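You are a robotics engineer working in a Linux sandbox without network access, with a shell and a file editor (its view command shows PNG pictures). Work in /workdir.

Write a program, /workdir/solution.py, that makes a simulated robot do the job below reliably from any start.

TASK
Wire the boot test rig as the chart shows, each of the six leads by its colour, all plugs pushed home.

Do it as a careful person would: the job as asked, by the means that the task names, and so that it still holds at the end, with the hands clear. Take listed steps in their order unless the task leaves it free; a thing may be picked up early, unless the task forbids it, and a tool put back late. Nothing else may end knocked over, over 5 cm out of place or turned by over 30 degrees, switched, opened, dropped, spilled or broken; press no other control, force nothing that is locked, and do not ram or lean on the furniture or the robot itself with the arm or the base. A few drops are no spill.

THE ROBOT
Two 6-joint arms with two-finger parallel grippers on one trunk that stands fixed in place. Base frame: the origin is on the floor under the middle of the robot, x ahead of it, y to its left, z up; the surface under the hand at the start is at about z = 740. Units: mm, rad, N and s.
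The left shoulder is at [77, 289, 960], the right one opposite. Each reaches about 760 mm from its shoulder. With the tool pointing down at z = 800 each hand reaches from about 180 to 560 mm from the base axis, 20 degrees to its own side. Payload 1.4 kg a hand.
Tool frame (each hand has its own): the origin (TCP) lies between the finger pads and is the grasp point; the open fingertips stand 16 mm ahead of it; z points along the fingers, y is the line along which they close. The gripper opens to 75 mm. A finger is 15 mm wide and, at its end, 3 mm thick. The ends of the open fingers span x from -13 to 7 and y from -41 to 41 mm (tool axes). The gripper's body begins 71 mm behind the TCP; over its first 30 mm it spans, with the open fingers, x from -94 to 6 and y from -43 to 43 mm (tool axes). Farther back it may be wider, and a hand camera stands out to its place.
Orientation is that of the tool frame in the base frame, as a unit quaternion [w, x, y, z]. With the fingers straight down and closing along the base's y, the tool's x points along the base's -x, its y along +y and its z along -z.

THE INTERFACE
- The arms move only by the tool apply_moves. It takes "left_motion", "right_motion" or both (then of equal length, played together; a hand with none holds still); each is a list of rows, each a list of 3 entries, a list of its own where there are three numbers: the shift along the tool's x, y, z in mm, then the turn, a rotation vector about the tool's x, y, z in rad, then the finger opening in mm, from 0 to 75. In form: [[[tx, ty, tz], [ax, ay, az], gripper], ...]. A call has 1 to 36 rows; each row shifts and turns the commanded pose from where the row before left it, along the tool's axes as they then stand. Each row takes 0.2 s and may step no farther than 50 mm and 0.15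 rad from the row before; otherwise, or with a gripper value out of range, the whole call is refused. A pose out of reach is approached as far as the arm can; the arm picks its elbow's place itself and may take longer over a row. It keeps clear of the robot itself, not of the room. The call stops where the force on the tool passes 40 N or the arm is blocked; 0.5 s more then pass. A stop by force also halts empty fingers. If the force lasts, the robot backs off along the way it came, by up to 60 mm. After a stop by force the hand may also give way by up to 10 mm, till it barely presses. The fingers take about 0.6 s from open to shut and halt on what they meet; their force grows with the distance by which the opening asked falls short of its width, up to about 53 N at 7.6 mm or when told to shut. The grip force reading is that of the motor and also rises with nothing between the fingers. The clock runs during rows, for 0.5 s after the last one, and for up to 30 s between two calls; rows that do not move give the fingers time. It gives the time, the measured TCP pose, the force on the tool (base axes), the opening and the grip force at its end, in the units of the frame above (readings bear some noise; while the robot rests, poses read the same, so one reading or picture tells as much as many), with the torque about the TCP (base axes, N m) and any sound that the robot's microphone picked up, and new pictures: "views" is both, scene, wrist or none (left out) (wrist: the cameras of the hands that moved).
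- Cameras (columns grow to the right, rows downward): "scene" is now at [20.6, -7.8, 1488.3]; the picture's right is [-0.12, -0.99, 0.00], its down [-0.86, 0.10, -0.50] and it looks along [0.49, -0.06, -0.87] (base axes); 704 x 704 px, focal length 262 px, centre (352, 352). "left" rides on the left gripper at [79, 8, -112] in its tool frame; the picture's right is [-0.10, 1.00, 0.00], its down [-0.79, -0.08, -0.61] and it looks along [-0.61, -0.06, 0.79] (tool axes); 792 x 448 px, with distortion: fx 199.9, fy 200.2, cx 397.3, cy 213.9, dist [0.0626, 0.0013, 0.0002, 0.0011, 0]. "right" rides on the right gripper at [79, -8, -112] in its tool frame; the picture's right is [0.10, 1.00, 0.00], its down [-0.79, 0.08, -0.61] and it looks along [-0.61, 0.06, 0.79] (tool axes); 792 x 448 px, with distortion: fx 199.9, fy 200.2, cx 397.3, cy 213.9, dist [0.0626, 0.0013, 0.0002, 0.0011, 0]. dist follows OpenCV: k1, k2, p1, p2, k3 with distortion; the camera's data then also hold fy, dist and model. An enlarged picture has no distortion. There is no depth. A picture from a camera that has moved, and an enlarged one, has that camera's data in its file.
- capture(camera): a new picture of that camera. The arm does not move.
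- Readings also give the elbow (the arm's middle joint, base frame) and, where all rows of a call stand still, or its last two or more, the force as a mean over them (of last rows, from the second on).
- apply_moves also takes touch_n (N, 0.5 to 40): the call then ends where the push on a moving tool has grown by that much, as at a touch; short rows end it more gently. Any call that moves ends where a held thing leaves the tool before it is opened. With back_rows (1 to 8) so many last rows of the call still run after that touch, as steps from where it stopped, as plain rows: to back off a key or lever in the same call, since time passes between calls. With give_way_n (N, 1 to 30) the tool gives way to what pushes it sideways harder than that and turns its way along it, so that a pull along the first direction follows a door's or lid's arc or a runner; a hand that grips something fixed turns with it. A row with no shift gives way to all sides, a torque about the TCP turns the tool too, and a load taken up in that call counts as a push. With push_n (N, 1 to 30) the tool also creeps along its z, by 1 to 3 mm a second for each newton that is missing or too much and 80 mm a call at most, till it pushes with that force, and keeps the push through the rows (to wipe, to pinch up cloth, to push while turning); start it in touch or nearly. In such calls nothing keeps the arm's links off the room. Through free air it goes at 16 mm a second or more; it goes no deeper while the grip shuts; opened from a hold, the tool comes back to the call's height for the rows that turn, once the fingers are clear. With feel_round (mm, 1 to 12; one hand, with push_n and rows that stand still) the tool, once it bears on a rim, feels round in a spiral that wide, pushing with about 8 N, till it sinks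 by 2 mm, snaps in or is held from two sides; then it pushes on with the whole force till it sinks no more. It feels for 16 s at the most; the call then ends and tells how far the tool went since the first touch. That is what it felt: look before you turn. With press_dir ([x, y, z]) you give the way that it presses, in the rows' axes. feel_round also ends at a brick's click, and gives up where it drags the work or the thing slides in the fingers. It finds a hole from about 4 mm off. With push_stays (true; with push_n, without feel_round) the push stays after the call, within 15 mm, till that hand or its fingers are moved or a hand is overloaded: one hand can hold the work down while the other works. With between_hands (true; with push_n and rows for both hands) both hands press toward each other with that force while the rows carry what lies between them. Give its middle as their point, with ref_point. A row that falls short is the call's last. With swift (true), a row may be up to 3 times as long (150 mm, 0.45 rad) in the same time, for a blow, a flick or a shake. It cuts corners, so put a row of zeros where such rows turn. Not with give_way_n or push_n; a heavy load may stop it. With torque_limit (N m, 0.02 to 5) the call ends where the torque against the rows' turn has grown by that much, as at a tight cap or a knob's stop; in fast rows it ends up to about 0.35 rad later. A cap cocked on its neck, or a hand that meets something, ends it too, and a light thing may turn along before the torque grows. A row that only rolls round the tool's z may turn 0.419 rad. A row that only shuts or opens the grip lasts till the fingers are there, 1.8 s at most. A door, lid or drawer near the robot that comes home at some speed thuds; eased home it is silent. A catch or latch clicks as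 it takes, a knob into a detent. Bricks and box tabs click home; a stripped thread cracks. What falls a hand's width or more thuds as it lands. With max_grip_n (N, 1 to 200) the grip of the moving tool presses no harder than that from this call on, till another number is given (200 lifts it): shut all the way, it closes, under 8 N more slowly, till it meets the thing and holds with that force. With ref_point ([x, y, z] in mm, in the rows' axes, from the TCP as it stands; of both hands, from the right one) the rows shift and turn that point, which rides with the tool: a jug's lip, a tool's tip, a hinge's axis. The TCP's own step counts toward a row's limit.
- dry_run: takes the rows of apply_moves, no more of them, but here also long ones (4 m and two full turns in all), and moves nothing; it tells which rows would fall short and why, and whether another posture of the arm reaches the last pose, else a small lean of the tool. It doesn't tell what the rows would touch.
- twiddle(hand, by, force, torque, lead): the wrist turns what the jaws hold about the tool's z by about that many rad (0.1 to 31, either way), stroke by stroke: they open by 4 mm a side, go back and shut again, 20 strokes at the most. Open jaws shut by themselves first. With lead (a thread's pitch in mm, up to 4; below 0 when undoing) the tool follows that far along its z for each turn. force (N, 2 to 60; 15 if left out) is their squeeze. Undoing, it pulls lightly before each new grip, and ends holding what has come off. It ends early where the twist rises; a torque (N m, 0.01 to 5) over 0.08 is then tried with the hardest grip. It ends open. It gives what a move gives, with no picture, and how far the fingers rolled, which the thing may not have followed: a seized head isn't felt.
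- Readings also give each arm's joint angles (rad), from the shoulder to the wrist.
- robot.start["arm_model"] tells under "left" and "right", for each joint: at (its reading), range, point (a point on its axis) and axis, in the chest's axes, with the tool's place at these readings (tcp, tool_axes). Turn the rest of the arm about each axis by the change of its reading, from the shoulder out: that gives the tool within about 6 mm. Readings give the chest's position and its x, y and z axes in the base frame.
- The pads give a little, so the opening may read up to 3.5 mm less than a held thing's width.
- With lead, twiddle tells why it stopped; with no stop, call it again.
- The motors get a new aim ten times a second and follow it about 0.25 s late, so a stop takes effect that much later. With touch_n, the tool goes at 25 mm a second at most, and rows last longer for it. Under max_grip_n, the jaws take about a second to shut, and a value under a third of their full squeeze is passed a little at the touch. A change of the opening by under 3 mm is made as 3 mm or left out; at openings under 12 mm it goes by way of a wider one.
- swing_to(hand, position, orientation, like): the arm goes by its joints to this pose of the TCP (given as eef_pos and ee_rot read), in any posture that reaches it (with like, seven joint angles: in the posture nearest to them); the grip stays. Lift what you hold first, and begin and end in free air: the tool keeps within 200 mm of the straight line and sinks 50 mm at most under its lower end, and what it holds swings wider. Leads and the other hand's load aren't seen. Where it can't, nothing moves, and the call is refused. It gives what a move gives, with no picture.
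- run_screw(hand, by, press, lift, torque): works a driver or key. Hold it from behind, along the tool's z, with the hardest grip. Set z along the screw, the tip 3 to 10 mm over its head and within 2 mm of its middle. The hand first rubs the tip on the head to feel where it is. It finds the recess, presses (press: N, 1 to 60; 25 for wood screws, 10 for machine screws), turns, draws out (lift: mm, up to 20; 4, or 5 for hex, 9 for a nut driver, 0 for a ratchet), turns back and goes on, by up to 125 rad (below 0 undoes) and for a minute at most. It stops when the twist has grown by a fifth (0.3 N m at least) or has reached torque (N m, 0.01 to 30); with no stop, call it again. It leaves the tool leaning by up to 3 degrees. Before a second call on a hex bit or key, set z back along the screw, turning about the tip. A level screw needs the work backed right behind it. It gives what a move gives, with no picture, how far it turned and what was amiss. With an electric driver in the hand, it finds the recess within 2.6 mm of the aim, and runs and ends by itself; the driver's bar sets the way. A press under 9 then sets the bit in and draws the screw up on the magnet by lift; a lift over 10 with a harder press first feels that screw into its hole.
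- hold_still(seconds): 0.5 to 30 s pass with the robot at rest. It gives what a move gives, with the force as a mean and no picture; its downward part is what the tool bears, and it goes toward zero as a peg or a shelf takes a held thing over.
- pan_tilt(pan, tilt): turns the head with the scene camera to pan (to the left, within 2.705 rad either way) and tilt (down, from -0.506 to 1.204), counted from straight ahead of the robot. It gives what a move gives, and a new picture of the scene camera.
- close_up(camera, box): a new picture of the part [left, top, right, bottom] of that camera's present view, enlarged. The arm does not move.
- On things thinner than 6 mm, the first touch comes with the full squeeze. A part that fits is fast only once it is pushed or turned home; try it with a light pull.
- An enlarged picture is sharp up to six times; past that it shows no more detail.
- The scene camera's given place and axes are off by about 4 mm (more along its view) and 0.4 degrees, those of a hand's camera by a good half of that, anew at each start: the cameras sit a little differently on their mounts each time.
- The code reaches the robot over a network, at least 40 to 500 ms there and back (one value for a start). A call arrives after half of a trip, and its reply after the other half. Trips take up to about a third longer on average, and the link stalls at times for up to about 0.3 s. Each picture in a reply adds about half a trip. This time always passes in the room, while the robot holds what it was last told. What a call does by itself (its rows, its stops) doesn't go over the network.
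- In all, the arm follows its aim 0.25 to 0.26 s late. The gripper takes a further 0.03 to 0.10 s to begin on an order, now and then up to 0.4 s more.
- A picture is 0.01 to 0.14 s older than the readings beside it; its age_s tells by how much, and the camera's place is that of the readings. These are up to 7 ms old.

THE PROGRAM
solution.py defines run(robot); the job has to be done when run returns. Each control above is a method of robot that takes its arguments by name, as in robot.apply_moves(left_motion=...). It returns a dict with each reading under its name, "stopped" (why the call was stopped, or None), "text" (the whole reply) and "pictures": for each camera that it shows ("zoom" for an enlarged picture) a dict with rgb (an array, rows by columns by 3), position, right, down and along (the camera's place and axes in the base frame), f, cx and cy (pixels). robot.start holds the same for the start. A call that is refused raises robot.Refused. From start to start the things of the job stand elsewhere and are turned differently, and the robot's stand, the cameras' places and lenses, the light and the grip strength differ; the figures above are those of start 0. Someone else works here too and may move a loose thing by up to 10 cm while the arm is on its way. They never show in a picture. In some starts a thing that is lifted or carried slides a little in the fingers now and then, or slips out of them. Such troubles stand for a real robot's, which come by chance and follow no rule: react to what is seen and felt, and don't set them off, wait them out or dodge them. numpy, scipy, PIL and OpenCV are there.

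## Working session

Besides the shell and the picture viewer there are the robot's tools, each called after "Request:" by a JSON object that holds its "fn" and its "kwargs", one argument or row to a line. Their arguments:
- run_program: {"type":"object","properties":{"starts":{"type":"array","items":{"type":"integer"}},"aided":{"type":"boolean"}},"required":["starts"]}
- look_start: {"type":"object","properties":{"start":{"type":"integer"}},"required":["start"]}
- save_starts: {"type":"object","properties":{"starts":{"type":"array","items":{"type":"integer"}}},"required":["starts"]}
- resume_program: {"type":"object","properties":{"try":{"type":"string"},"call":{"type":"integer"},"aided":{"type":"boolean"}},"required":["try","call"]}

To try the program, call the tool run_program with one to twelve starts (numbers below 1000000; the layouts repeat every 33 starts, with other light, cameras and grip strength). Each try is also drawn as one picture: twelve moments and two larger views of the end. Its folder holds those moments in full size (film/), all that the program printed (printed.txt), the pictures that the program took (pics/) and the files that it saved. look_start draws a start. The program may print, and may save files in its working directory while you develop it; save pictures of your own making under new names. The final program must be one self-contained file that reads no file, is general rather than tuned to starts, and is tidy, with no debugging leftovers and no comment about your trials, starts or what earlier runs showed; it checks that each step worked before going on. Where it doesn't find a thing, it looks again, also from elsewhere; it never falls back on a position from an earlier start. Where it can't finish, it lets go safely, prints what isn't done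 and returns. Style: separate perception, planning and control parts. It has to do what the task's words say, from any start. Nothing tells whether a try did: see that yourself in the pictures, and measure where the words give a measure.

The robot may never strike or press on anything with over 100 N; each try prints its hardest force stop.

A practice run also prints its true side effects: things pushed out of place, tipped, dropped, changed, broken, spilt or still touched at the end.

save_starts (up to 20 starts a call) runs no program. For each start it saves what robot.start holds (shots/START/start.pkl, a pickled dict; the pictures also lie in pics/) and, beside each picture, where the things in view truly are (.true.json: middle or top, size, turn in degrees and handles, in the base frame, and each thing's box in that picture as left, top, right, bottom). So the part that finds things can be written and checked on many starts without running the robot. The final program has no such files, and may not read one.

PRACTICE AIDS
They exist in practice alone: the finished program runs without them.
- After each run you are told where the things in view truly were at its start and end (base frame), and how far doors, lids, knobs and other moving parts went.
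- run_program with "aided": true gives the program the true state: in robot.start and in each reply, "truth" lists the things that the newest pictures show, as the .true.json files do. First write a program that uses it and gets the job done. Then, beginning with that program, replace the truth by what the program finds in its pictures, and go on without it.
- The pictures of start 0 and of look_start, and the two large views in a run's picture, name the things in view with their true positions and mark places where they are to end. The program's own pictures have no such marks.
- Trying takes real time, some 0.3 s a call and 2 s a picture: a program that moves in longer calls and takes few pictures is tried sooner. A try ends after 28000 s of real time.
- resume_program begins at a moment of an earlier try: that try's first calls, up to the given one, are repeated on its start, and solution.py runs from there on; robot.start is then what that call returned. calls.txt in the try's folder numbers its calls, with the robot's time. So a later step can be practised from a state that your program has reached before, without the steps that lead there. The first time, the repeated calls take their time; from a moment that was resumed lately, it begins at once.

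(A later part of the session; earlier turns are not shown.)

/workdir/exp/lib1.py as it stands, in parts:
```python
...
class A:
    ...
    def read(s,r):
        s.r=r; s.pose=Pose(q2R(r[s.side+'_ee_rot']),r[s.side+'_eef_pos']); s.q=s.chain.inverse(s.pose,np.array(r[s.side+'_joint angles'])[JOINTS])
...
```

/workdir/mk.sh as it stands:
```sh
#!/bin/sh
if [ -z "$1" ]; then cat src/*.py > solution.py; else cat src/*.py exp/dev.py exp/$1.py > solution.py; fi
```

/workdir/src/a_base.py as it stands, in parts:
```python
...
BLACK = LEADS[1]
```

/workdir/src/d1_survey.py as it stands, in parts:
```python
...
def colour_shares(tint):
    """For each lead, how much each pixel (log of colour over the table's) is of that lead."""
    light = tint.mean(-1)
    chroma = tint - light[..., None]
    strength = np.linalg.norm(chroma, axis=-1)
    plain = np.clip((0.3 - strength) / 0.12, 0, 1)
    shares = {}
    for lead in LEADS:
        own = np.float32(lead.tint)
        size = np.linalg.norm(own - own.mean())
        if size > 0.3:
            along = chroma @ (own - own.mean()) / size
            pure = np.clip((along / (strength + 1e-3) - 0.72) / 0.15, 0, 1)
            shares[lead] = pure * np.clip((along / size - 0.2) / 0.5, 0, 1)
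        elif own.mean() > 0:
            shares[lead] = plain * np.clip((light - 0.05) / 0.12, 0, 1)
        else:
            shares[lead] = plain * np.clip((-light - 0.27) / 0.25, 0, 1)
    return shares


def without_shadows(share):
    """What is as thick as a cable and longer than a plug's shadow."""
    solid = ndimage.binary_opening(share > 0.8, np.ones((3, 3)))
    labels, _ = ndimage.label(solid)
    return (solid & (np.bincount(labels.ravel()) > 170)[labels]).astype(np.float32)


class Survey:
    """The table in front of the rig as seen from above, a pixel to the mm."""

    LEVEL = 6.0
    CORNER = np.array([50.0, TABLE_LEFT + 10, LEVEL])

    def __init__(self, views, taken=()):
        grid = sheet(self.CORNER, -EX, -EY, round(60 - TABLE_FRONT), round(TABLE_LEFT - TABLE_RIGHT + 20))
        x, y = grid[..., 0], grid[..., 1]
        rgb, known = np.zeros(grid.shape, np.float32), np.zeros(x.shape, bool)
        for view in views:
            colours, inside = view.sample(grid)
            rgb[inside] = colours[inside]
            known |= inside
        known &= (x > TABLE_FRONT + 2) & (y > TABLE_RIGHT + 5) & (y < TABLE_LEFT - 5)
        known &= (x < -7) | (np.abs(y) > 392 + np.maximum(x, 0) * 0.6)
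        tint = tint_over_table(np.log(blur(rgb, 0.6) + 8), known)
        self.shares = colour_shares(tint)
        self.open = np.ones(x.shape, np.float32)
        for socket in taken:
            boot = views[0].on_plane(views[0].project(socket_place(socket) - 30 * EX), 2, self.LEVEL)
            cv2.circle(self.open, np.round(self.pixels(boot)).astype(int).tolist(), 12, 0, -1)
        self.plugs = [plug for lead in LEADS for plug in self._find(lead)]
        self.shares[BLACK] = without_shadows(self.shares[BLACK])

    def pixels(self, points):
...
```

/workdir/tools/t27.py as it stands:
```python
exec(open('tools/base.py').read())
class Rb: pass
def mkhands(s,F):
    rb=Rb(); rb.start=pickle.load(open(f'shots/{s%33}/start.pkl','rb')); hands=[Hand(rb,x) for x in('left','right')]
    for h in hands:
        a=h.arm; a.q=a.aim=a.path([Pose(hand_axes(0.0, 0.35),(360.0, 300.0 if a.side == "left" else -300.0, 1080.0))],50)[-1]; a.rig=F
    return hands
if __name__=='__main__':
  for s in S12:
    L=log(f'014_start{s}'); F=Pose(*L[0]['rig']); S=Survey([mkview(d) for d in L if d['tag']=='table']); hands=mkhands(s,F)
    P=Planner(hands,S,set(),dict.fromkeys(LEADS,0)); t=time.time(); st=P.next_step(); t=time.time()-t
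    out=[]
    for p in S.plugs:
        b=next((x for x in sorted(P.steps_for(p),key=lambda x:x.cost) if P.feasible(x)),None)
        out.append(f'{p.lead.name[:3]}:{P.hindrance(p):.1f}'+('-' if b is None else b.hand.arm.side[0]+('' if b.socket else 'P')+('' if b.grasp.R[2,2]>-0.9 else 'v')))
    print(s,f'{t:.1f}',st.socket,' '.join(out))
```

View /workdir/view/m.png

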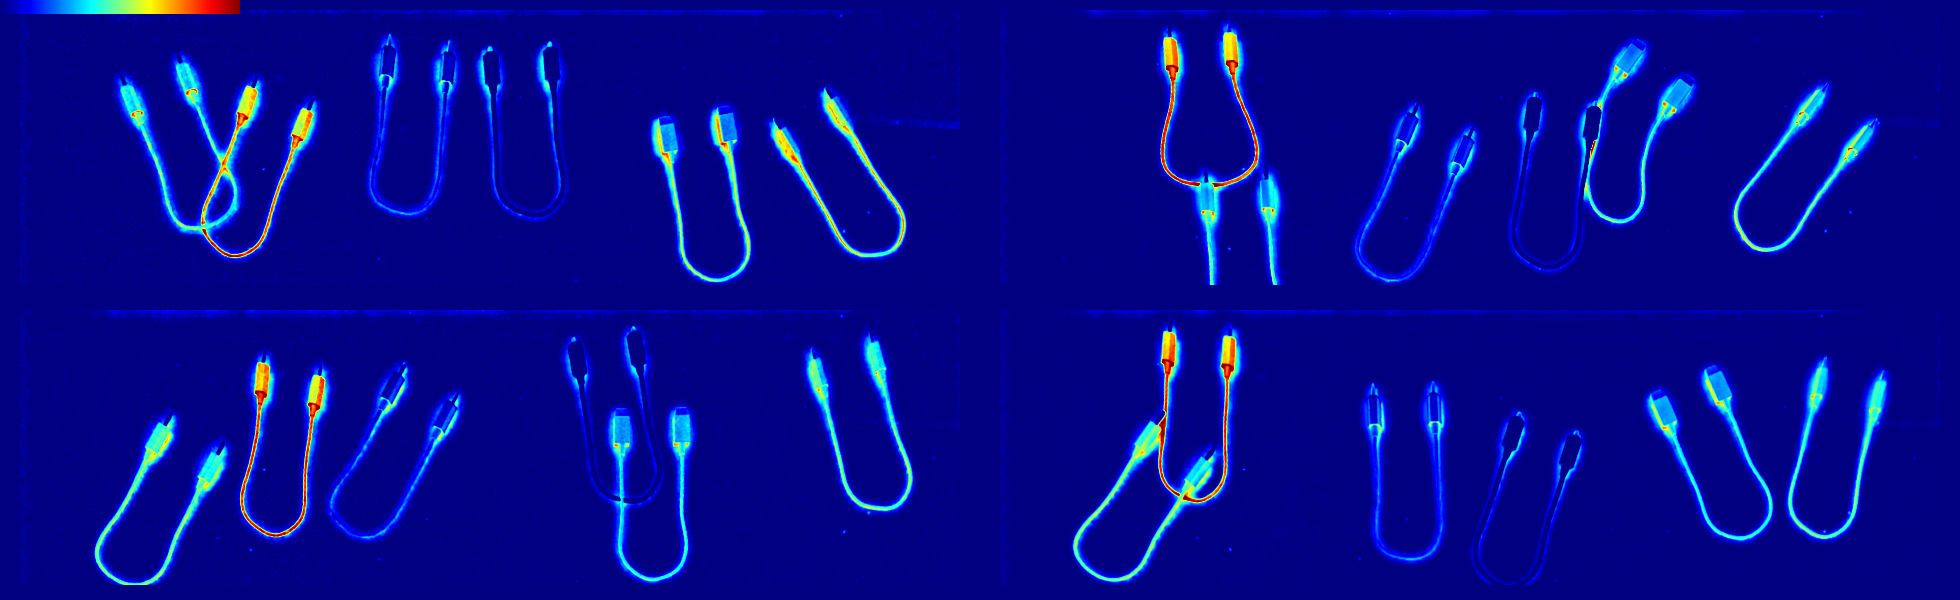

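```bash
cd /workdir && python - <<'EOF'
s=open('src/d1_survey.py').read()
s=s[:s.index('def without_shadows')]+s[s.index('class Survey:'):]
s=s.replace("        self.shares[BLACK] = without_shadows(self.shares[BLACK])\n","        self.shares[BLACK] *= tint.mean(-1) < -0.8\n")
s=s.replace("np.clip((-light - 0.27) / 0.25, 0, 1)","np.clip((-light - 0.42) / 0.22, 0, 1)")
open('src/d1_survey.py','w').write(s)
EOF
python tools/t27.py; python tools/t16.py | cut -c1-100 | awk '{print $1,$2,$4,$(NF-2),$(NF-1),$NF}' | tr '\n' ';'; ./mk.sh full; python -m pyflakes solution.py 2>/dev/null
```

```text
0 0.2 fixture POWER red:0.0l red:0.0l bla:1.4l bla:1.0l yel:0.0l yel:0.0l whi:0.0r whi:0.0r blu:0.0r blu:0.0r gre:0.5r gre:1.3r
6 0.2 fixture DATA red:1.2l red:0.1l bla:0.0l bla:0.0l yel:0.0l yel:0.0l whi:0.0r whi:0.0r blu:0.0r blu:0.0r gre:0.0r gre:0.0r
10 0.2 supply - red:1.4l red:0.2l bla:0.0l bla:0.0l yel:0.0l yel:0.0l whi:0.0r whi:0.3r blu:0.0r blu:0.0r gre:0.0r gre:0.0r
14 0.2 boot IN+ red:0.0l red:0.0l bla:0.0l bla:0.0l yel:0.0l yel:0.0l whi:0.0l whi:2.9r blu:0.0r blu:0.0r gre:1.0rv gre:1.5-
15 0.2 flash USB red:2.0l red:4.2l bla:0.0l bla:0.0l yel:0.0l yel:0.0l whi:0.0r whi:0.0r blu:0.0r blu:0.0r gre:0.0r gre:0.0r
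18 0.2 flash USB red:0.5l red:0.5lPv bla:0.0l bla:0.0l yel:0.0l yel:0.0l whi:0.0l whi:0.0r blu:0.0r blu:0.0r gre:0.0r gre:0.0r
21 0.2 boot OUT red:1.7l red:1.7l bla:0.0l bla:0.0l yel:0.0l yel:1.8l whi:0.0l whi:0.0l blu:0.0r blu:0.0r gre:0.0r gre:0.0r
22 0.2 supply - red:0.0l red:0.0l bla:0.0l bla:0.0l yel:0.0l yel:0.0l whi:0.0r whi:0.0l blu:0.0r blu:0.0r gre:0.8rv gre:0.8-
25 0.2 boot IN+ red:2.9l red:2.0lv bla:0.0l bla:0.0l yel:0.0l yel:0.0l whi:0.0l whi:0.0r blu:1.6r blu:0.0r gre:0.0r gre:0.0r
28 0.2 ammeter COM red:1.8l red:2.0l bla:5.0l bla:4.2l yel:0.0l yel:0.0l whi:0.0r whi:0.0l blu:0.4r blu:0.0r gre:0.0r gre:0.0r
29 0.2 fixture POWER red:2.0l red:1.7l bla:0.0l bla:0.0l yel:0.4l yel:0.0l whi:0.0r whi:0.0r blu:0.0r blu:0.0r gre:0.0r gre:0.0r
30 0.2 boot IN- red:2.0l red:2.0l bla:0.0l bla:0.0l yel:0.0l yel:0.0r whi:3.0r whi:0.0r blu:0.0r blu:0.0r gre:0.0r gre:0.0r
0 12 0.9469369 1.62 2. ];6 12 0.9868311 1.69 2. ];10 12 0.9619993 1.39 3. ];14 12 0.950606 2.02 2.5 ];15 12 0.91814053 1.81 4. ];18 12 0.93846977 2.63 2. ];21 12 0.9521136 2.08 2. ];22 12 0.88600945 2.03 2. ];25 12 0.94901156 1.84 3.5 ];28 12 0.78378147 1.75 3. ];29 12 0.99544376 1.24 3. ];30 12 0.9627768 0.71 3. ];
```

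Request:
{"fn": "run_program", "kwargs": {
  "starts": [0,6,21,29]
}}

```text
start 0: the program ran to its end; ended at 695 s after 309 calls; force stops 0; side effects: none; picture: runs/017_start0/film.png
truly, at the start (base frame, mm): red lead middle [319.0, 253.0, 744.0]; red plug middle [395.0, 315.0, 746.0], turned -68.0 degrees; red plug middle [417.0, 259.0, 746.0], turned -70.0 degrees; black lead middle [295.0, 204.0, 743.0]; black plug middle [394.0, 197.0, 746.0], turned -110.0 degrees; black plug middle [372.0, 142.0, 746.0], turned -112.0 degrees; yellow lead middle [337.0, 38.0, 742.0]; yellow plug middle [433.0, 58.0, 746.0], turned -96.0 degrees; yellow plug middle [427.0, -2.0, 746.0], turned -96.0 degrees; white lead middle [336.0, -83.0, 742.0]; white plug middle [424.0, -46.0, 746.0], turned -86.0 degrees; white plug middle [428.0, -106.0, 746.0], turned -86.0 degrees; blue lead middle [270.0, -268.0, 742.0]; blue plug middle [354.0, -223.0, 744.0], turned -80.0 degrees; blue plug middle [365.0, -282.0, 744.0], turned -80.0 degrees; green lead middle [290.0, -416.0, 742.0]
truly, at the end (base frame, mm): red lead middle [395.0, 231.0, 762.0]; red plug middle [482.0, 305.0, 774.0], turned -90.0 degrees; red plug middle [482.0, 174.0, 774.0], turned -90.0 degrees; black lead middle [377.0, 124.0, 754.0]; black plug middle [431.0, 143.0, 749.0], turned -133.0 degrees; black plug middle [482.0, 58.0, 774.0], turned -90.0 degrees; yellow lead middle [393.0, 68.0, 757.0]; yellow plug middle [482.0, 126.0, 774.0], turned -90.0 degrees; yellow plug middle [482.0, 10.0, 774.0], turned -90.0 degrees; white lead middle [390.0, -71.0, 758.0]; white plug middle [479.0, -38.0, 774.0], turned -90.0 degrees; white plug middle [479.0, -103.0, 774.0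], turned -90.0 degrees; blue lead middle [394.0, -220.0, 758.0]; blue plug middle [478.0, -155.0, 774.0], turned -89.0 degrees; blue plug middle [478.0, -285.0, 774.0], turned -90.0 degrees; green lead middle [398.0, -291.0, 761.0]
Not plugged home: supply -

start 6: the program ran to its end; ended at 442 s after 226 calls; force stops 0; side effects: none; picture: runs/017_start6/film.png
truly, at the start (base frame, mm): red lead middle [280.0, 244.0, 742.0]; red plug middle [376.0, 263.0, 746.0], turned -96.0 degrees; red plug middle [370.0, 204.0, 746.0], turned -96.0 degrees; black lead middle [315.0, 97.0, 743.0]; black plug middle [397.0, 151.0, 746.0], turned -74.0 degrees; black plug middle [414.0, 93.0, 746.0], turned -75.0 degrees; yellow lead middle [398.0, 91.0, 742.0]; yellow plug middle [495.0, 100.0, 746.0], turned -102.0 degrees; yellow plug middle [482.0, 42.0, 746.0], turned -102.0 degrees; white lead middle [318.0, -104.0, 742.0]; white plug middle [402.0, -59.0, 746.0], turned -80.0 degrees; white plug middle [413.0, -118.0, 746.0], turned -80.0 degrees; blue lead middle [354.0, -202.0, 742.0]; blue plug middle [446.0, -177.0, 744.0], turned -93.0 degrees; blue plug middle [443.0, -237.0, 744.0], turned -93.0 degrees; green lead middle [376.0, -313.0, 742.0]
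truly, at the end (base frame, mm): red lead middle [280.0, 244.0, 742.0]; red plug middle [376.0, 263.0, 746.0], turned -96.0 degrees; red plug middle [370.0, 204.0, 746.0], turned -96.0 degrees; black lead middle [347.0, 67.0, 743.0]; black plug middle [399.0, 152.0, 747.0], turned -57.0 degrees; black plug middle [461.0, 56.0, 746.0], turned -88.0 degrees; yellow lead middle [443.0, 68.0, 757.0]; yellow plug middle [532.0, 126.0, 774.0], turned -90.0 degrees; yellow plug middle [532.0, 10.0, 774.0], turned -90.0 degrees; white lead middle [440.0, -73.0, 758.0]; white plug middle [529.0, -38.0, 774.0], turned -90.0 degrees; white plug middle [529.0, -103.0, 774.0], turned -90.0 degrees; blue lead middle [444.0, -220.0, 759.0]; blue plug middle [528.0, -156.0, 774.0], turned -89.0 degrees; blue plug middle [528.0, -285.0, 774.0], turned -91.0 degrees; green lead middle [448.0, -292.0, 762.0]
Not plugged home: supply +, supply -, ammeter A, boot IN-

start 21: the program ran to its end; ended at 2183 s after 900 calls; force stops 0; side effects: none; picture: runs/017_start21/film.png
truly, at the start (base frame, mm): red lead middle [319.0, 431.0, 742.0]; red plug middle [416.0, 418.0, 746.0], turned -115.0 degrees; red plug middle [390.0, 364.0, 746.0], turned -115.0 degrees; black lead middle [393.0, 221.0, 742.0]; black plug middle [487.0, 247.0, 746.0], turned -90.0 degrees; black plug middle [487.0, 187.0, 746.0], turned -90.0 degrees; yellow lead middle [315.0, 164.0, 742.0]; yellow plug middle [412.0, 179.0, 746.0], turned -99.0 degrees; yellow plug middle [403.0, 120.0, 746.0], turned -99.0 degrees; white lead middle [373.0, -28.0, 742.0]; white plug middle [447.0, 32.0, 746.0], turned -69.0 degrees; white plug middle [468.0, -24.0, 746.0], turned -69.0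 degrees; blue lead middle [328.0, -121.0, 743.0]; blue plug middle [421.0, -141.0, 744.0], turned -120.0 degrees; blue plug middle [391.0, -192.0, 745.0], turned -121.0 degrees; green lead middle [399.0, -202.0, 742.0]
truly, at the end (base frame, mm): red lead middle [444.0, 339.0, 758.0]; red plug middle [532.0, 405.0, 774.0], turned -90.0 degrees; red plug middle [532.0, 274.0, 774.0], turned -90.0 degrees; black lead middle [455.0, 257.0, 759.0]; black plug middle [532.0, 355.0, 774.0], turned -90.0 degrees; black plug middle [532.0, 158.0, 774.0], turned -90.0 degrees; yellow lead middle [443.0, 167.0, 759.0]; yellow plug middle [532.0, 226.0, 774.0], turned -90.0 degrees; yellow plug middle [532.0, 110.0, 774.0], turned -90.0 degrees; white lead middle [440.0, 30.0, 758.0]; white plug middle [529.0, 62.0, 774.0], turned -90.0 degrees; white plug middle [529.0, -3.0, 774.0], turned -90.0 degrees; blue lead middle [353.0, -98.0, 743.0]; blue plug middle [458.0, -47.0, 744.0], turned -86.0 degrees; blue plug middle [400.0, -208.0, 745.0], turned -137.0 degrees; green lead middle [423.0, -226.0, 752.0]
white lead: the plug doesn't show between the fingers
red lead: the plug isn't where it was
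red lead: the plug isn't where it was
red lead: the plug isn't where it was
red lead: the plug isn't where it was
red lead: the plug isn't where it was
red lead: the plug isn't where it was
Not plugged home: fixture DATA, fixture AUDIO, flash USB

start 29: the program ran to its end; ended at 106 s after 39 calls; force stops 0; side effects: none; picture: runs/017_start29/film.png
truly, at the start (base frame, mm): red lead middle [312.0, 356.0, 742.0]; red plug middle [408.0, 337.0, 746.0], turned -119.0 degrees; red plug middle [379.0, 284.0, 746.0], turned -119.0 degrees; black lead middle [368.0, 220.0, 742.0]; black plug middle [466.0, 233.0, 746.0], turned -95.0 degrees; black plug middle [454.0, 179.0, 746.0], turned -101.0 degrees; yellow lead middle [361.0, 121.0, 742.0]; yellow plug middle [457.0, 102.0, 746.0], turned -118.0 degrees; yellow plug middle [429.0, 49.0, 746.0], turned -118.0 degrees; white lead middle [399.0, -128.0, 742.0]; white plug middle [483.0, -82.0, 746.0], turned -80.0 degrees; white plug middle [493.0, -141.0, 746.0], turned -80.0 degrees; blue lead middle [322.0, -158.0, 743.0]; blue plug middle [412.0, -126.0, 745.0], turned -89.0 degrees; blue plug middle [413.0, -187.0, 744.0], turned -89.0 degrees; green lead middle [391.0, -379.0, 742.0]
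truly, at the end (base frame, mm): red lead middle [312.0, 356.0, 742.0]; red plug middle [408.0, 337.0, 746.0], turned -119.0 degrees; red plug middle [379.0, 284.0, 746.0], turned -119.0 degrees; black lead middle [368.0, 220.0, 742.0]; black plug middle [466.0, 233.0, 746.0], turned -95.0 degrees; black plug middle [454.0, 179.0, 746.0], turned -101.0 degrees; yellow lead middle [361.0, 121.0, 742.0]; yellow plug middle [457.0, 102.0, 746.0], turned -118.0 degrees; yellow plug middle [429.0, 49.0, 746.0], turned -118.0 degrees; white lead middle [426.0, -85.0, 753.0]; white plug middle [483.0, -74.0, 747.0], turned -100.0 degrees; white plug middle [529.0, -54.0, 774.0], turned -89.0 degrees; blue lead middle [327.0, -149.0, 744.0]; blue plug middle [420.0, -118.0, 746.0], turned -96.0 degrees; blue plug middle [413.0, -187.0, 744.0], turned -89.0 degrees; green lead middle [391.0, -379.0, 742.0]
Not plugged home: supply +, supply -, ammeter A, ammeter COM, boot IN-, boot IN+, boot OUT, fixture DATA, fixture AUDIO, flash USB, speaker IN
```

```bash
cd /workdir; for s in 29 6 0; do echo "#### $s"; grep -E '^==|FAILED|!!.*[a-z]$' runs/017_start$s/trace.txt | grep -v "snap'\] None" | sed 's/  */ /g' | cut -c1-150; grep survey runs/017_start$s/trace.txt | tail -1; done; echo "#### 21";  grep -E '^==|FAILED' runs/017_start21/trace.txt | sed 's/  */ /g' | cut -c1-130 | head -36
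```

```text
#### 29
== white at [ -32.14 -154.05] yaw 8 right cost 0.77 tilt 30 back False -> fixture POWER
survey#24 red(-154,263,-28;1.03) red(-124,315,-28;1.00) bla(-62,217,-4;1.01) bla(-75,161,-8;1.00) yel(-74,80,-28;1.03) yel(-103,28,-28;1.02) whi(-41,-93,-12;1.02) whi(-104,-116,-140;0.55) blu(-114,-201,0;1.01) blu(-111,-132,-4;0.82) gre(-58,-334,16;1.05) gre(-42,-392,16;1.02)
#### 6
== blue at [ -81.35 -142.55] yaw -4 right cost 0.72 tilt 30 back False -> fixture DATA
== blue at [ -79.73 -211.04] yaw -36 right cost -0.75 tilt 30 back False -> flash USB
== green at [ -91.85 -360.4 ] yaw -32 right cost 0.79 tilt 30 back False -> speaker IN
 !! 132.7 ['heard: snap'] stopped in row 5 (right hand): the arm was blocked; the commanded pose is now the measured one
== green at [ -43. -294.] yaw 0 right cost -0.44 tilt 30 back False -> fixture AUDIO
== white at [-113.77 -79.04] yaw 12 right cost 0.94 tilt 30 back False -> fixture POWER
== white at [-124.58 7.83] yaw 56 right cost -0.39 tilt 30 back False -> boot OUT
== yellow at [-33.69 132.28] yaw -12 left cost 1.02 tilt 30 back False -> ammeter COM
 !! 308.9 ['heard: snap'] stopped in row 5 (left hand): the arm was blocked; the commanded pose is now the measured one
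== yellow at [-43.04 73.59] yaw -4 right cost -0.12 tilt 30 back False -> boot IN+
== black at [-112.23 130.7 ] yaw 20 right cost 6.38 tilt 23 back False -> (array([-70. , 93. , 6.06]), 0)
survey#154 red(-153,296,-8;1.04) red(-160,238,-4;1.03) bla(-132,195,32;1.03) bla(-68,92,4;1.01) yel(-148,79,156;0.60) blu(-155,-183,-128;0.50) gre(-119,-222,-152;0.62)
#### 0
== white at [-47.05 -70.69] yaw 4 right cost 0.44 tilt 30 back False -> fixture POWER
== white at [-51.37 -10.48] yaw 4 right cost -0.96 tilt 30 back False -> boot OUT
== yellow at [-45.89 91.88] yaw -4 left cost 0.70 tilt 30 back False -> ammeter COM
== yellow at [-52.82 25.65] yaw -32 left cost 0.64 tilt 30 back False -> boot IN+
== blue at [-113.33 -244.79] yaw 8 right cost 0.94 tilt 30 back False -> flash USB
== blue at [-121.37 -164.8 ] yaw 60 right cost -0.44 tilt 30 back False -> fixture DATA
 !! 379.4 [] stopped in row 5 (right hand): the arm was blocked; the commanded pose is now the measured one
 !! 382.1 [] stopped in row 9 (right hand): the arm was blocked; the commanded pose is now the measured one
== red at [-84.01 354.48] yaw 20 left cost 1.32 tilt 30 back False -> supply +
== red at [-49.22 292.83] yaw 20 left cost -0.00 tilt 30 back False -> ammeter A
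== green at [ -98.08 -351.25] yaw 32 right cost 1.47 tilt 30 back False -> speaker IN
== green at [-127.26 -269.18] yaw 56 right cost 0.25 tilt 30 back False -> fixture AUDIO
== black at [-120.29 167.29] yaw -44 left cost 2.35 tilt 30 back False -> boot IN-
survey#198 red(-123,214,-64;0.54) bla(-52,170,-48;0.89) bla(-143,131,-64;0.57) whi(-24,-4,0;0.61)
#### 21
== white at [-80.11 -26.25] yaw 20 left cost 0.70 tilt 30 back False -> boot OUT
== white at [-53.6 -93.07] yaw -20 right cost -0.75 tilt 30 back False -> fixture POWER
 FAILED Failed("the plug doesn't show between the fingers")
== white at [-55.15 -75.76] yaw -20 left cost -0.08 tilt 30 back False -> fixture POWER
== black at [-42.12 121.79] yaw 0 left cost 1.07 tilt 30 back False -> boot IN-
== black at [-39.35 188.93] yaw 20 left cost -0.00 tilt 30 back False -> supply -
== yellow at [-126.72 52.99] yaw -8 left cost 1.04 tilt 30 back False -> boot IN+
== yellow at [-118. 139.11] yaw 56 left cost -0.51 tilt 30 back False -> ammeter COM
== green at [ -35.12 -292.04] yaw 0 right cost 1.73 tilt 30 back False -> speaker IN
== red at [-141.58 293.75] yaw -24 left cost 3.46 tilt 30 back False -> ammeter A
== red at [-109.49 373.94] yaw 60 left cost -0.56 tilt 30 back False -> supply +
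 FAILED Failed("the plug isn't where it was")
== red at [-109.48 373.96] yaw 60 left cost 0.14 tilt 30 back False -> supply +
 FAILED Failed("the plug isn't where it was")
== red at [-109.49 373.93] yaw 60 left cost 0.84 tilt 30 back False -> supply +
 FAILED Failed("the plug isn't where it was")
== red at [-109.5 373.92] yaw 60 left cost 1.54 tilt 30 back False -> supply +
 FAILED Failed("the plug isn't where it was")
== red at [-109.5 373.92] yaw 60 left cost 2.24 tilt 30 back False -> supply +
 FAILED Failed("the plug isn't where it was")
== red at [-109.47 373.98] yaw 60 left cost 2.94 tilt 30 back False -> supply +
 FAILED Failed("the plug isn't where it was")
== red at [-109.49 373.94] yaw 60 left cost 3.64 tilt 30 back False -> supply +
== blue at [-108.51 -214.19] yaw -32 left cost 6.66 tilt 23 back False -> (array([ -70. , -120. , 4.5]), 0)
== blue at [ -67.17 -119.34] yaw 0 left cost 5.88 tilt 23 back False -> (array([ -70. , -120. , 4.5]), 0)
== blue at [ -69.35 -116.51] yaw 0 left cost 5.89 tilt 23 back False -> (array([ -70. , -120. , 4.5]), 0)
== blue at [ -66.62 -118.32] yaw 0 left cost 5.88 tilt 23 back False -> (array([ -70. , -120. , 4.5]), 0)
== blue at [ -68.33 -118.93] yaw 0 left cost 5.89 tilt 23 back False -> (array([ -70. , -120. , 4.5]), 0)
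== blue at [ -68.06 -118.3 ] yaw 0 left cost 5.89 tilt 23 back False -> (array([ -70. , -120. , 4.5]), 0)
== blue at [ -68.04 -114.52] yaw 4 left cost 5.88 tilt 23 back False -> (array([ -70. , -120. , 4.5]), 0)
== blue at [ -67.19 -116.55] yaw 0 left cost 5.88 tilt 23 back False -> (array([ -70. , -120. , 4.5]), 0)
== blue at [ -68.12 -113.59] yaw 0 left cost 5.88 tilt 23 back False -> (array([ -70. , -120. , 4.5]), 0)
== blue at [ -67.17 -115.05] yaw 0 left cost 5.87 tilt 23 back False -> (array([ -70. , -120. , 4.5]), 0)
== blue at [ -70.27 -111.14] yaw 4 left cost 5.89 tilt 23 back False -> (array([ -70. , -120. , 4.5]), 0)
== blue at [ -70.27 -109.69] yaw 4 left cost 5.89 tilt 23 back False -> (array([ -70. , -120. , 4.5]), 0)
== blue at [ -69.04 -115.49] yaw 0 left cost 5.89 tilt 23 back False -> (array([ -70. , -120. , 4.5]), 0)
```

```bash
cd /workdir && ls && wc -l src/*.py exp/*.py && cat mk.sh && cat src/a_base.py src/b_view.py src/c_track.py
```

```text
exp
mk.sh
old
pics
runs
shots
solution.py
src
start0
tools
view
  184 src/a_base.py
  168 src/b_view.py
  109 src/c_track.py
  125 src/d1_survey.py
   93 src/d2_fit.py
  217 src/e_arm.py
   82 src/f_eyes.py
  196 src/g_hand.py
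  203 src/h_plan.py
   65 exp/dev.py
   28 exp/e1.py
    7 exp/e10.py
   30 exp/e11.py
   17 exp/e12.py
   12 exp/e2.py
   16 exp/e3.py
   58 exp/e4.py
   20 exp/e5.py
   21 exp/e6.py
   12 exp/e7.py
   22 exp/e8.py
   12 exp/e9.py
    0 exp/full.py
   71 exp/lib0.py
   65 exp/lib1.py
   16 exp/lib2.py
 1849 total
#!/bin/sh
if [ -z "$1" ]; then cat src/*.py > solution.py; else cat src/*.py exp/dev.py exp/$1.py > solution.py; fi
"""Wire the boot test rig: six leads, twelve plugs.

Parts: geometry, the rig and its plugs, perception, control, planning.
Most places are given in the rig frame: the origin lies on the table under the
middle of the rig's front, x points into the rig, y to the left and z up (mm).
"""
import math
from dataclasses import dataclass

import cv2
import numpy as np
from scipy import ndimage
from scipy.optimize import least_squares
from scipy.spatial import ConvexHull
from scipy.spatial.transform import Rotation

# ---------------------------------------------------------------- geometry

EX, EY, EZ = np.eye(3)


def turn(vector):
    return Rotation.from_rotvec(vector).as_matrix()


def turn_of(matrix):
    return Rotation.from_matrix(matrix).as_rotvec()


def unit(vector):
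    return vector / np.linalg.norm(vector, axis=-1, keepdims=True)


def wrap(angle):
    return (angle + math.pi) % (2 * math.pi) - math.pi


class Pose:
    """A frame: its axes are the columns of R and its origin is p."""

    def __init__(self, R=None, p=None):
        self.R = np.eye(3) if R is None else np.array(R, float)
        self.p = np.zeros(3) if p is None else np.array(p, float)

    def __matmul__(self, other):
        return Pose(self.R @ other.R, self.R @ other.p + self.p)

    def inv(self):
        return Pose(self.R.T, -self.R.T @ self.p)

    def apply(self, points):
        return np.asarray(points, float) @ self.R.T + self.p

    def moved(self, shift=(0, 0, 0), rotation=(0, 0, 0)):
        """Shifted, and turned about its own origin, along the outer axes."""
        return Pose(turn(rotation) @ self.R, self.p + shift)

    def to(self, other):
        """The shift and the turn that `moved` needs to reach the other pose."""
        return np.r_[other.p - self.p, turn_of(other.R @ self.R.T)]

    @property
    def yaw(self):
        return math.atan2(self.R[1, 0], self.R[0, 0])


def nearest_rotation(matrix):
    u, _, v = np.linalg.svd(matrix)
    return u @ v


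# ---------------------------------------------------- the rig and its plugs

TABLE_Z = 740.0
TABLE_FRONT, TABLE_RIGHT, TABLE_LEFT = -290.0, -490.0, 470.0
BOX_DEPTH, BOX_HEIGHT = 110.0, 46.0
SOCKET_Z, SOCKET_RADIUS = 34.0, 8.6

# right edge, left edge and rough paint of each box
BOXES = [
    (250, 380, (190, 190, 185)),
    (130, 240, (215, 175, 25)),
    (-30, 120, (55, 57, 63)),
    (-200, -40, (55, 115, 200)),
    (-290, -210, (195, 55, 45)),
    (-380, -300, (135, 140, 148)),
]

SOCKETS = {
    "supply +": 340, "supply -": 290, "ammeter A": 209, "ammeter COM": 161,
    "boot IN-": 93, "boot IN+": 45, "boot OUT": -3, "fixture POWER": -68,
    "fixture DATA": -120, "fixture AUDIO": -172, "flash USB": -250, "speaker IN": -340,
}


def socket_place(name):
    return np.array([0.0, SOCKETS[name], SOCKET_Z])


class Solid:
    """A convex part: the planes of its faces, and its edges with the two faces that meet in each."""

    def __init__(self, vertices):
        hull = ConvexHull(vertices)
        self.planes = hull.equations
        ends, faces = [], []
        for face, others in enumerate(hull.neighbors):
            for corner, other in enumerate(others):
                if other > face and self.planes[face, :3] @ self.planes[other, :3] < 0.999:
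                    ends.append(hull.points[np.delete(hull.simplices[face], corner)])
                    faces.append((face, other))
        self.ends, self.faces = np.array(ends), np.array(faces)

    def edges_from(self, eye):
        """The outline and the sharp edges that face the eye."""
        facing = (self.planes @ np.r_[eye, 1] > 0)[self.faces]
        sharp = self.planes[self.faces, :3].prod(1).sum(1) < 0.6
        return self.ends[(facing[:, 0] != facing[:, 1]) | (facing.all(1) & sharp)]

    def hides(self, points, eye):
        here, slope = points @ self.planes[:, :3].T + self.planes[:, 3] + 0.05, (eye - points) @ self.planes[:, :3].T
        meet = -here / np.where(np.abs(slope) < 1e-9, 1e-9, slope)
        return np.where(slope < 0, meet, 0).max(1).clip(0) < np.where(slope >= 0, meet, 1).min(1)


def corners(xs, ys, zs):
    return np.array([(x, y, z) for x in xs for y in ys for z in zs], float)


def rod(sides, *stations):
    """The vertices of a rod along x that has these (x, radius)."""
    angles = np.arange(sides) * 2 * math.pi / sides
    return np.array([(x, r * math.cos(a), r * math.sin(a)) for x, r in stations for a in angles])


def rounded(box, radius):
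    ball = unit(np.delete(corners(*[(-1, 0, 1)] * 3), 13, 0)) * radius
    return ((box - radius * np.sign(box - box.mean(0)))[:, None] + ball).reshape(-1, 3)


class Shape:
    """A plug in its own frame: x runs along the pin from the front of the body, z is up."""

    BODY, BOOT = 28.0, 10.0

    def __init__(self, body, pin, sides):
        self.width, self.height = np.ptp(body[:, 1:], axis=0)
        self.pin, self.sides = pin[:, 0].max(), sides
        rear = -self.BODY - self.BOOT
        self.parts = [Solid(body), Solid(pin), Solid(rod(12, (-self.BODY, 4.1), (rear, 2.6)))]
        self.cord = Solid(rod(8, (rear, 1.9), (rear - 25, 3.5)))


def round_plug(radius, pin, pin_radius):
    tip = [(pin - pin_radius * (1 - math.sin(a)), pin_radius * math.cos(a)) for a in (0, 0.6, 1.2)]
    return Shape(rod(6, (0, radius), (-Shape.BODY, radius)), rod(12, (0, pin_radius), *tip), 6)


BANANA = round_plug(7.0, 16.0, 1.9)
BARREL = round_plug(7.0, 10.0, 2.75)
JACK = round_plug(5.8, 14.5, 1.75)
USB = Shape(rounded(corners((-Shape.BODY, 0), (-8, 8), (-4.5, 4.5)), 1.4),
            np.vstack([corners((0, 7.3), (-6, 6), (-2.25, 2.25)), corners((9,), (-4.8, 4.8), (-1, 1))]), 2)
MIDDLE = -EX * Shape.BODY / 2


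@dataclass(eq=False)
class Lead:
    """A line of the chart; `tint` is the log of the lead's colour over the table's."""
    name: str
    shape: Shape
    sockets: tuple
    tint: tuple


LEADS = [
    Lead("red", BANANA, ("supply +", "ammeter A"), (0.2, -0.7, -0.75)),
    Lead("black", BANANA, ("supply -", "boot IN-"), (-0.75, -0.75, -0.75)),
    Lead("yellow", BANANA, ("ammeter COM", "boot IN+"), (0.38, 0.18, -0.9)),
    Lead("white", BARREL, ("boot OUT", "fixture POWER"), (0.33, 0.29, 0.24)),
    Lead("blue", USB, ("fixture DATA", "flash USB"), (-0.73, -0.33, 0.15)),
    Lead("green", JACK, ("fixture AUDIO", "speaker IN"), (-0.75, -0.05, -0.55)),
]
BLACK = LEADS[1]

# -------------------------------------------------------------- perception


class View:
    """A picture and the pose of its camera (x right, y down, z along)."""

    def __init__(self, picture, frame=None):
        self.rgb = picture["rgb"]
        axes = np.array([picture["right"], picture["down"], picture["along"]]).T
        self.reading = Pose(nearest_rotation(axes), picture["position"])
        self.pose = self.reading if frame is None else frame @ self.reading
        self.focal = np.array([picture["f"], picture.get("fy", picture["f"])])
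        self.centre = np.array([picture["cx"], picture["cy"]]) - 0.5
        self.dist = np.array(picture.get("dist", np.zeros(5)), float)
        self.size = np.array(self.rgb.shape[1::-1])

    def _distort(self, xy):
        k1, k2, p1, p2, k3 = self.dist
        x, y = xy[..., 0], xy[..., 1]
        r = np.minimum(x * x + y * y, 25.0)
        gain = 1 + r * (k1 + r * (k2 + r * k3))
        return np.stack([x * gain + 2 * p1 * x * y + p2 * (r + 2 * x * x),
                         y * gain + p1 * (r + 2 * y * y) + 2 * p2 * x * y], -1)

    def project(self, points, pose=None):
        pose = pose or self.pose
        local = (np.asarray(points, float) - pose.p) @ pose.R
        xy = local[..., :2] / np.maximum(local[..., 2:], 1e-3)
        return (self._distort(xy) if self.dist.any() else xy) * self.focal + self.centre

    def local_rays(self, pixels):
        seen = (np.asarray(pixels, float) - self.centre) / self.focal
        xy = seen
        for _ in range(12 if self.dist.any() else 0):
            xy = xy + 0.7 * (seen - self._distort(xy))
        return np.concatenate([xy, np.ones_like(xy[..., :1])], -1)

    def on_plane(self, pixels, axis, level):
        """Where the rays of these pixels meet the plane `axis` = level."""
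        rays = self.local_rays(pixels) @ self.pose.R.T
        reach = (level - self.pose.p[axis]) / rays[..., axis]
        return self.pose.p + rays * reach[..., None]

    def shows(self, pixels, margin=1.0):
        return ((pixels >= margin) & (pixels <= self.size - 1 - margin)).all(-1)

    def sample(self, points, image=None):
        """The colours at these points, and which of them are in the picture."""
        pixels = self.project(points)
        return lookup(self.rgb if image is None else image, pixels), self.shows(pixels)


def lookup(image, pixels):
    grid = np.clip(pixels, -1e4, 1e4).astype(np.float32)
    return cv2.remap(image.astype(np.float32, copy=False), grid[..., 0], grid[..., 1],
                     cv2.INTER_LINEAR, borderMode=cv2.BORDER_REPLICATE)


def blur(image, sigma):
    return cv2.GaussianBlur(image.astype(np.float32, copy=False), (0, 0), sigma)


def grey(rgb):
    return rgb.astype(np.float32, copy=False) @ np.float32([0.35, 0.45, 0.2])


def sheet(origin, down, right, rows, columns):
    """A grid of points that starts at the origin, with these steps."""
    i, j = np.mgrid[:rows, :columns]
    return np.array(origin, float) + i[..., None] * np.array(down) + j[..., None] * np.array(right)


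def peak(score):
    """The column, the row (between pixels) and the value of the highest score."""
    row, column = np.unravel_index(np.argmax(score), score.shape)
    place = np.array([column, row], float)
    if 0 < row < score.shape[0] - 1 and 0 < column < score.shape[1] - 1:
        near = score[row - 1:row + 2, column - 1:column + 2].astype(float)
        slope = np.array([near[1, 2] - near[1, 0], near[2, 1] - near[0, 1]]) / 2
        mixed = (near[2, 2] + near[0, 0] - near[0, 2] - near[2, 0]) / 4
        bend = np.array([[near[1, 2] + near[1, 0] - 2 * near[1, 1], mixed],
                         [mixed, near[2, 1] + near[0, 1] - 2 * near[1, 1]]])
        if np.linalg.det(bend) > 1e-12:
            place -= np.clip(np.linalg.solve(bend, slope), -1, 1)
    return place, float(score[row, column])


def fit_camera(view, points, pixels, start, slack, noise):
    """The camera pose that shows the points at these pixels.

    `slack` is how far (mm, rad) it may well be from `start`.
    """
    weight = 1 / np.repeat(slack, 3)

    def misfit(x):
        error = view.project(points, start.moved(x[:3], x[3:])) - pixels
        return np.r_[error.ravel() / noise, x * weight]

    x = least_squares(misfit, start.to(view.pose), loss="soft_l1", x_scale=1 / weight).x
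    return start.moved(x[:3], x[3:])


def hues(rgb):
    log = np.log(rgb.astype(np.float32) + 20)
    return np.dstack([log[..., 0] - log[..., 1], log[..., 2] - log[..., 1]])


def find_rig(view):
    """The rig's rough pose in the base frame, by the colours of its boxes."""
    step = 3.0
    template = np.full((67, 270, 3), (128, 134, 142), np.float32)
    for right, left, paint in BOXES:
        template[10:57, round((405 - left) / step):round((405 - right) / step)] = paint
    template = hues(blur(template, 1.0))
    best = (0.5, None)
    for yaw in np.radians(np.arange(-15, 15.1, 0.75)):
        frame = Pose(turn(EZ * yaw), (0, 0, TABLE_Z))
        grid = frame.apply(sheet((830, 720, BOX_HEIGHT), -step * EX, -step * EY, 185, 480))
        seen = hues(view.sample(grid)[0])
        (column, row), score = peak(cv2.matchTemplate(seen, template, cv2.TM_CCOEFF_NORMED))
        if score > best[0]:
            back = 830 - step * (row + 9.5)
            best = (score, Pose(frame.R, frame.apply((back - BOX_DEPTH, 720 - step * (column + 134.5), 0))))
    return best[1]


def find_disc(view, place, reach):
    """The middle of a socket's disc near this place, and how clearly it shows."""
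    step = 0.4
    inner = round((SOCKET_RADIUS + 3) / step)
    half = inner + round(reach / step)
    corner = place + (EY + EZ) * half * step
    patch, inside = view.sample(sheet(corner, -step * EZ, -step * EY, 2 * half + 1, 2 * half + 1))
    if not inside.all():
        return place, 0.0
    offset = np.hypot(*np.mgrid[-inner:inner + 1, -inner:inner + 1]) * step - SOCKET_RADIUS
    outside, within = (np.exp(-((offset - side) / 0.7) ** 2) for side in (1, -1))
    rim = (outside / outside.sum() - within / within.sum()).astype(np.float32)
    log = np.log(patch + 15)
    contrast = [cv2.matchTemplate(np.ascontiguousarray(log[..., c]), rim, cv2.TM_CCORR) for c in range(3)]
    (column, row), score = peak(np.maximum(np.max(contrast, 0), 0))
    return corner - step * ((column + inner) * EY + (row + inner) * EZ), score


def fit_rig(views, rough):
    """The rig's pose as the head camera reads it, from its sockets; or None."""
    start = rough.inv() @ views[0].reading
    camera = start
    for reach in (9.0, 3.0):
        places, rays = [], []
        for view in views:
            view.pose = camera
            for name in SOCKETS:
                found, score = find_disc(view, socket_place(name), reach)
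                if score > 0.25:
                    places.append(socket_place(name))
                    rays.append(found)
        if len({place[1] for place in places}) < 6:
            return None
        first = views[0]
        pixels = first.project(np.array(rays))
        camera = fit_camera(first, np.array(places), pixels, start, (15.0, 0.012), 0.5)
        error = np.linalg.norm(first.project(np.array(places), camera) - pixels, axis=1)
    for view in views:
        view.pose = camera
    return views[0].reading @ camera.inv() if np.median(error) < 1.5 else None


class RigMap:
    """The rig's faces as the head camera sees them; a hand camera finds its own pose by them."""

    STEP = 0.5
    PATCH = 9

    def __init__(self, views):
        step = self.STEP
        front = sheet((0, 390, BOX_HEIGHT), -step * EZ, -step * EY, round(BOX_HEIGHT / step) + 1, round(780 / step))
        top = sheet((BOX_DEPTH, 390, BOX_HEIGHT), -step * EX, -step * EY, round(BOX_DEPTH / step), round(780 / step))
        self.faces = self._paint(views, np.vstack([top, front]))
        self.rays = {}

    @staticmethod
    def _paint(views, grid):
        colours = np.zeros(grid.shape, np.float32)
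        known = np.zeros(grid.shape[:2], bool)
        for view in views:
            seen, inside = view.sample(grid)
            colours[inside] = seen[inside]
            known |= inside
        x, y, z = np.moveaxis(grid, -1, 0)
        flat = np.zeros_like(known)
        for right, left, _ in BOXES:
            flat |= (y > right + 3) & (y < left - 3)
        flat &= np.where(x > 0, (x > 3) & (x < BOX_DEPTH - 3), (z > 4) & (z < BOX_HEIGHT - 2.5))
        flat &= ~((x > 38) & (y > -200) & (y < -40))
        return np.dstack([grey(colours), flat & known])

    def _places(self, pose, rays):
        """Where the rays meet the rig's front or top."""
        rays = rays @ pose.R.T.astype(rays.dtype)
        front = -pose.p[0] / np.maximum(rays[..., 0], 1e-6)
        top = (BOX_HEIGHT - pose.p[2]) / np.minimum(rays[..., 2], -1e-6)
        on_front = pose.p[2] + front * rays[..., 2] < BOX_HEIGHT
        return pose.p + rays * np.where(on_front, front, top)[..., None], on_front

    def _render(self, view):
        """What the camera should show of the faces, and where that holds."""
        key = (*view.focal, *view.centre)
        if key not in self.rays:
            fine = np.stack(np.meshgrid(*[(np.arange(2 * n) - 0.5) / 2 for n in view.size]), -1)
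            self.rays[key] = view.local_rays(fine).astype(np.float32)
        places, on_front = self._places(view.pose, self.rays[key])
        rows = np.where(on_front, BOX_DEPTH + BOX_HEIGHT - places[..., 2], BOX_DEPTH - places[..., 0])
        fine = lookup(self.faces, np.dstack([390 - places[..., 1], rows]) / self.STEP)
        image = cv2.resize(fine, tuple(int(n) for n in view.size), interpolation=cv2.INTER_AREA)
        return image[..., 0], image[..., 1] > 0.99

    def _matches(self, view, hidden, reach):
        """Points of the rig and the pixels at which the picture shows them."""
        half = self.PATCH
        drawn, valid = self._render(view)
        valid &= ~hidden
        drawn, seen = blur(drawn, 0.8), blur(grey(view.rgb), 0.6)
        inner = cv2.erode(valid.astype(np.uint8), np.ones((3, 3), np.uint8)).astype(np.float32)
        gx, gy = (cv2.Sobel(np.log(drawn + 15), cv2.CV_32F, *order) * inner for order in ((1, 0), (0, 1)))
        xx, yy, xy, cover = (cv2.blur(a, (2 * half + 1,) * 2) for a in (gx * gx, gy * gy, gx * gy, inner))
        texture = ((xx + yy) / 2 - np.hypot((xx - yy) / 2, xy)) * (cover > 0.35) * inner
        points, pixels = [], []
        while len(points) < 150 and texture.max() > 0.01:
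            row, column = np.unravel_index(np.argmax(texture), texture.shape)
            cv2.circle(texture, (int(column), int(row)), half + 1, 0, -1)
            if not view.shows(np.array([column, row]), half + 1):
                continue
            top, left = max(row - half - reach, 0), max(column - half - reach, 0)
            window = seen[top:row + half + reach + 1, left:column + half + reach + 1]
            box = np.s_[row - half:row + half + 1, column - half:column + half + 1]
            score = cv2.matchTemplate(window, drawn[box], cv2.TM_CCOEFF_NORMED, mask=inner[box])
            place, best = peak(np.nan_to_num(score, posinf=0, neginf=0))
            if best > (0.7 if reach > 6 else 0.8):
                points.append((column, row))
                pixels.append(place + (left + half, top + half))
        if not points:
            return np.zeros((0, 3)), np.zeros((0, 2))
        return self._places(view.pose, view.local_rays(points))[0], np.array(pixels)

    @staticmethod
    def _consensus(view, points, pixels):
        """The matches that agree on one small move of the camera."""
        here = view.project(points)
        scale = np.repeat([10.0, 0.06], 3)
        slopes = np.stack([view.project(points, view.pose.moved(*np.split(0.01 * step, 2))) - here
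                           for step in np.diag(scale)], -1) / 0.01
        chance = np.random.default_rng(0)
        best = np.zeros(len(points), bool)
        for _ in range(100):
            agree = chance.choice(len(points), 3, replace=False)
            for _ in range(3):
                a, b = slopes[agree].reshape(-1, 6), (pixels - here)[agree].ravel()
                move = np.linalg.solve(a.T @ a + 0.5 * np.eye(6), a.T @ b)
                agree = np.linalg.norm(slopes @ move - (pixels - here), axis=1) < 2.0
            if agree.sum() > best.sum():
                best = agree
        return best

    def locate(self, view, hidden, sure=False):
        """Corrects the view's pose; False, with the pose unchanged, if the rig doesn't show."""
        start = view.pose
        for reach in (10, 3) if sure else (32, 6, 3):
            points, pixels = self._matches(view, hidden, reach)
            agree = self._consensus(view, points, pixels) if len(points) >= 8 else []
            if np.sum(agree) < 8:
                view.pose = start
                return False
            view.pose = fit_camera(view, points[agree], pixels[agree], start, (8.0, 0.05), 0.3)
        return True
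```

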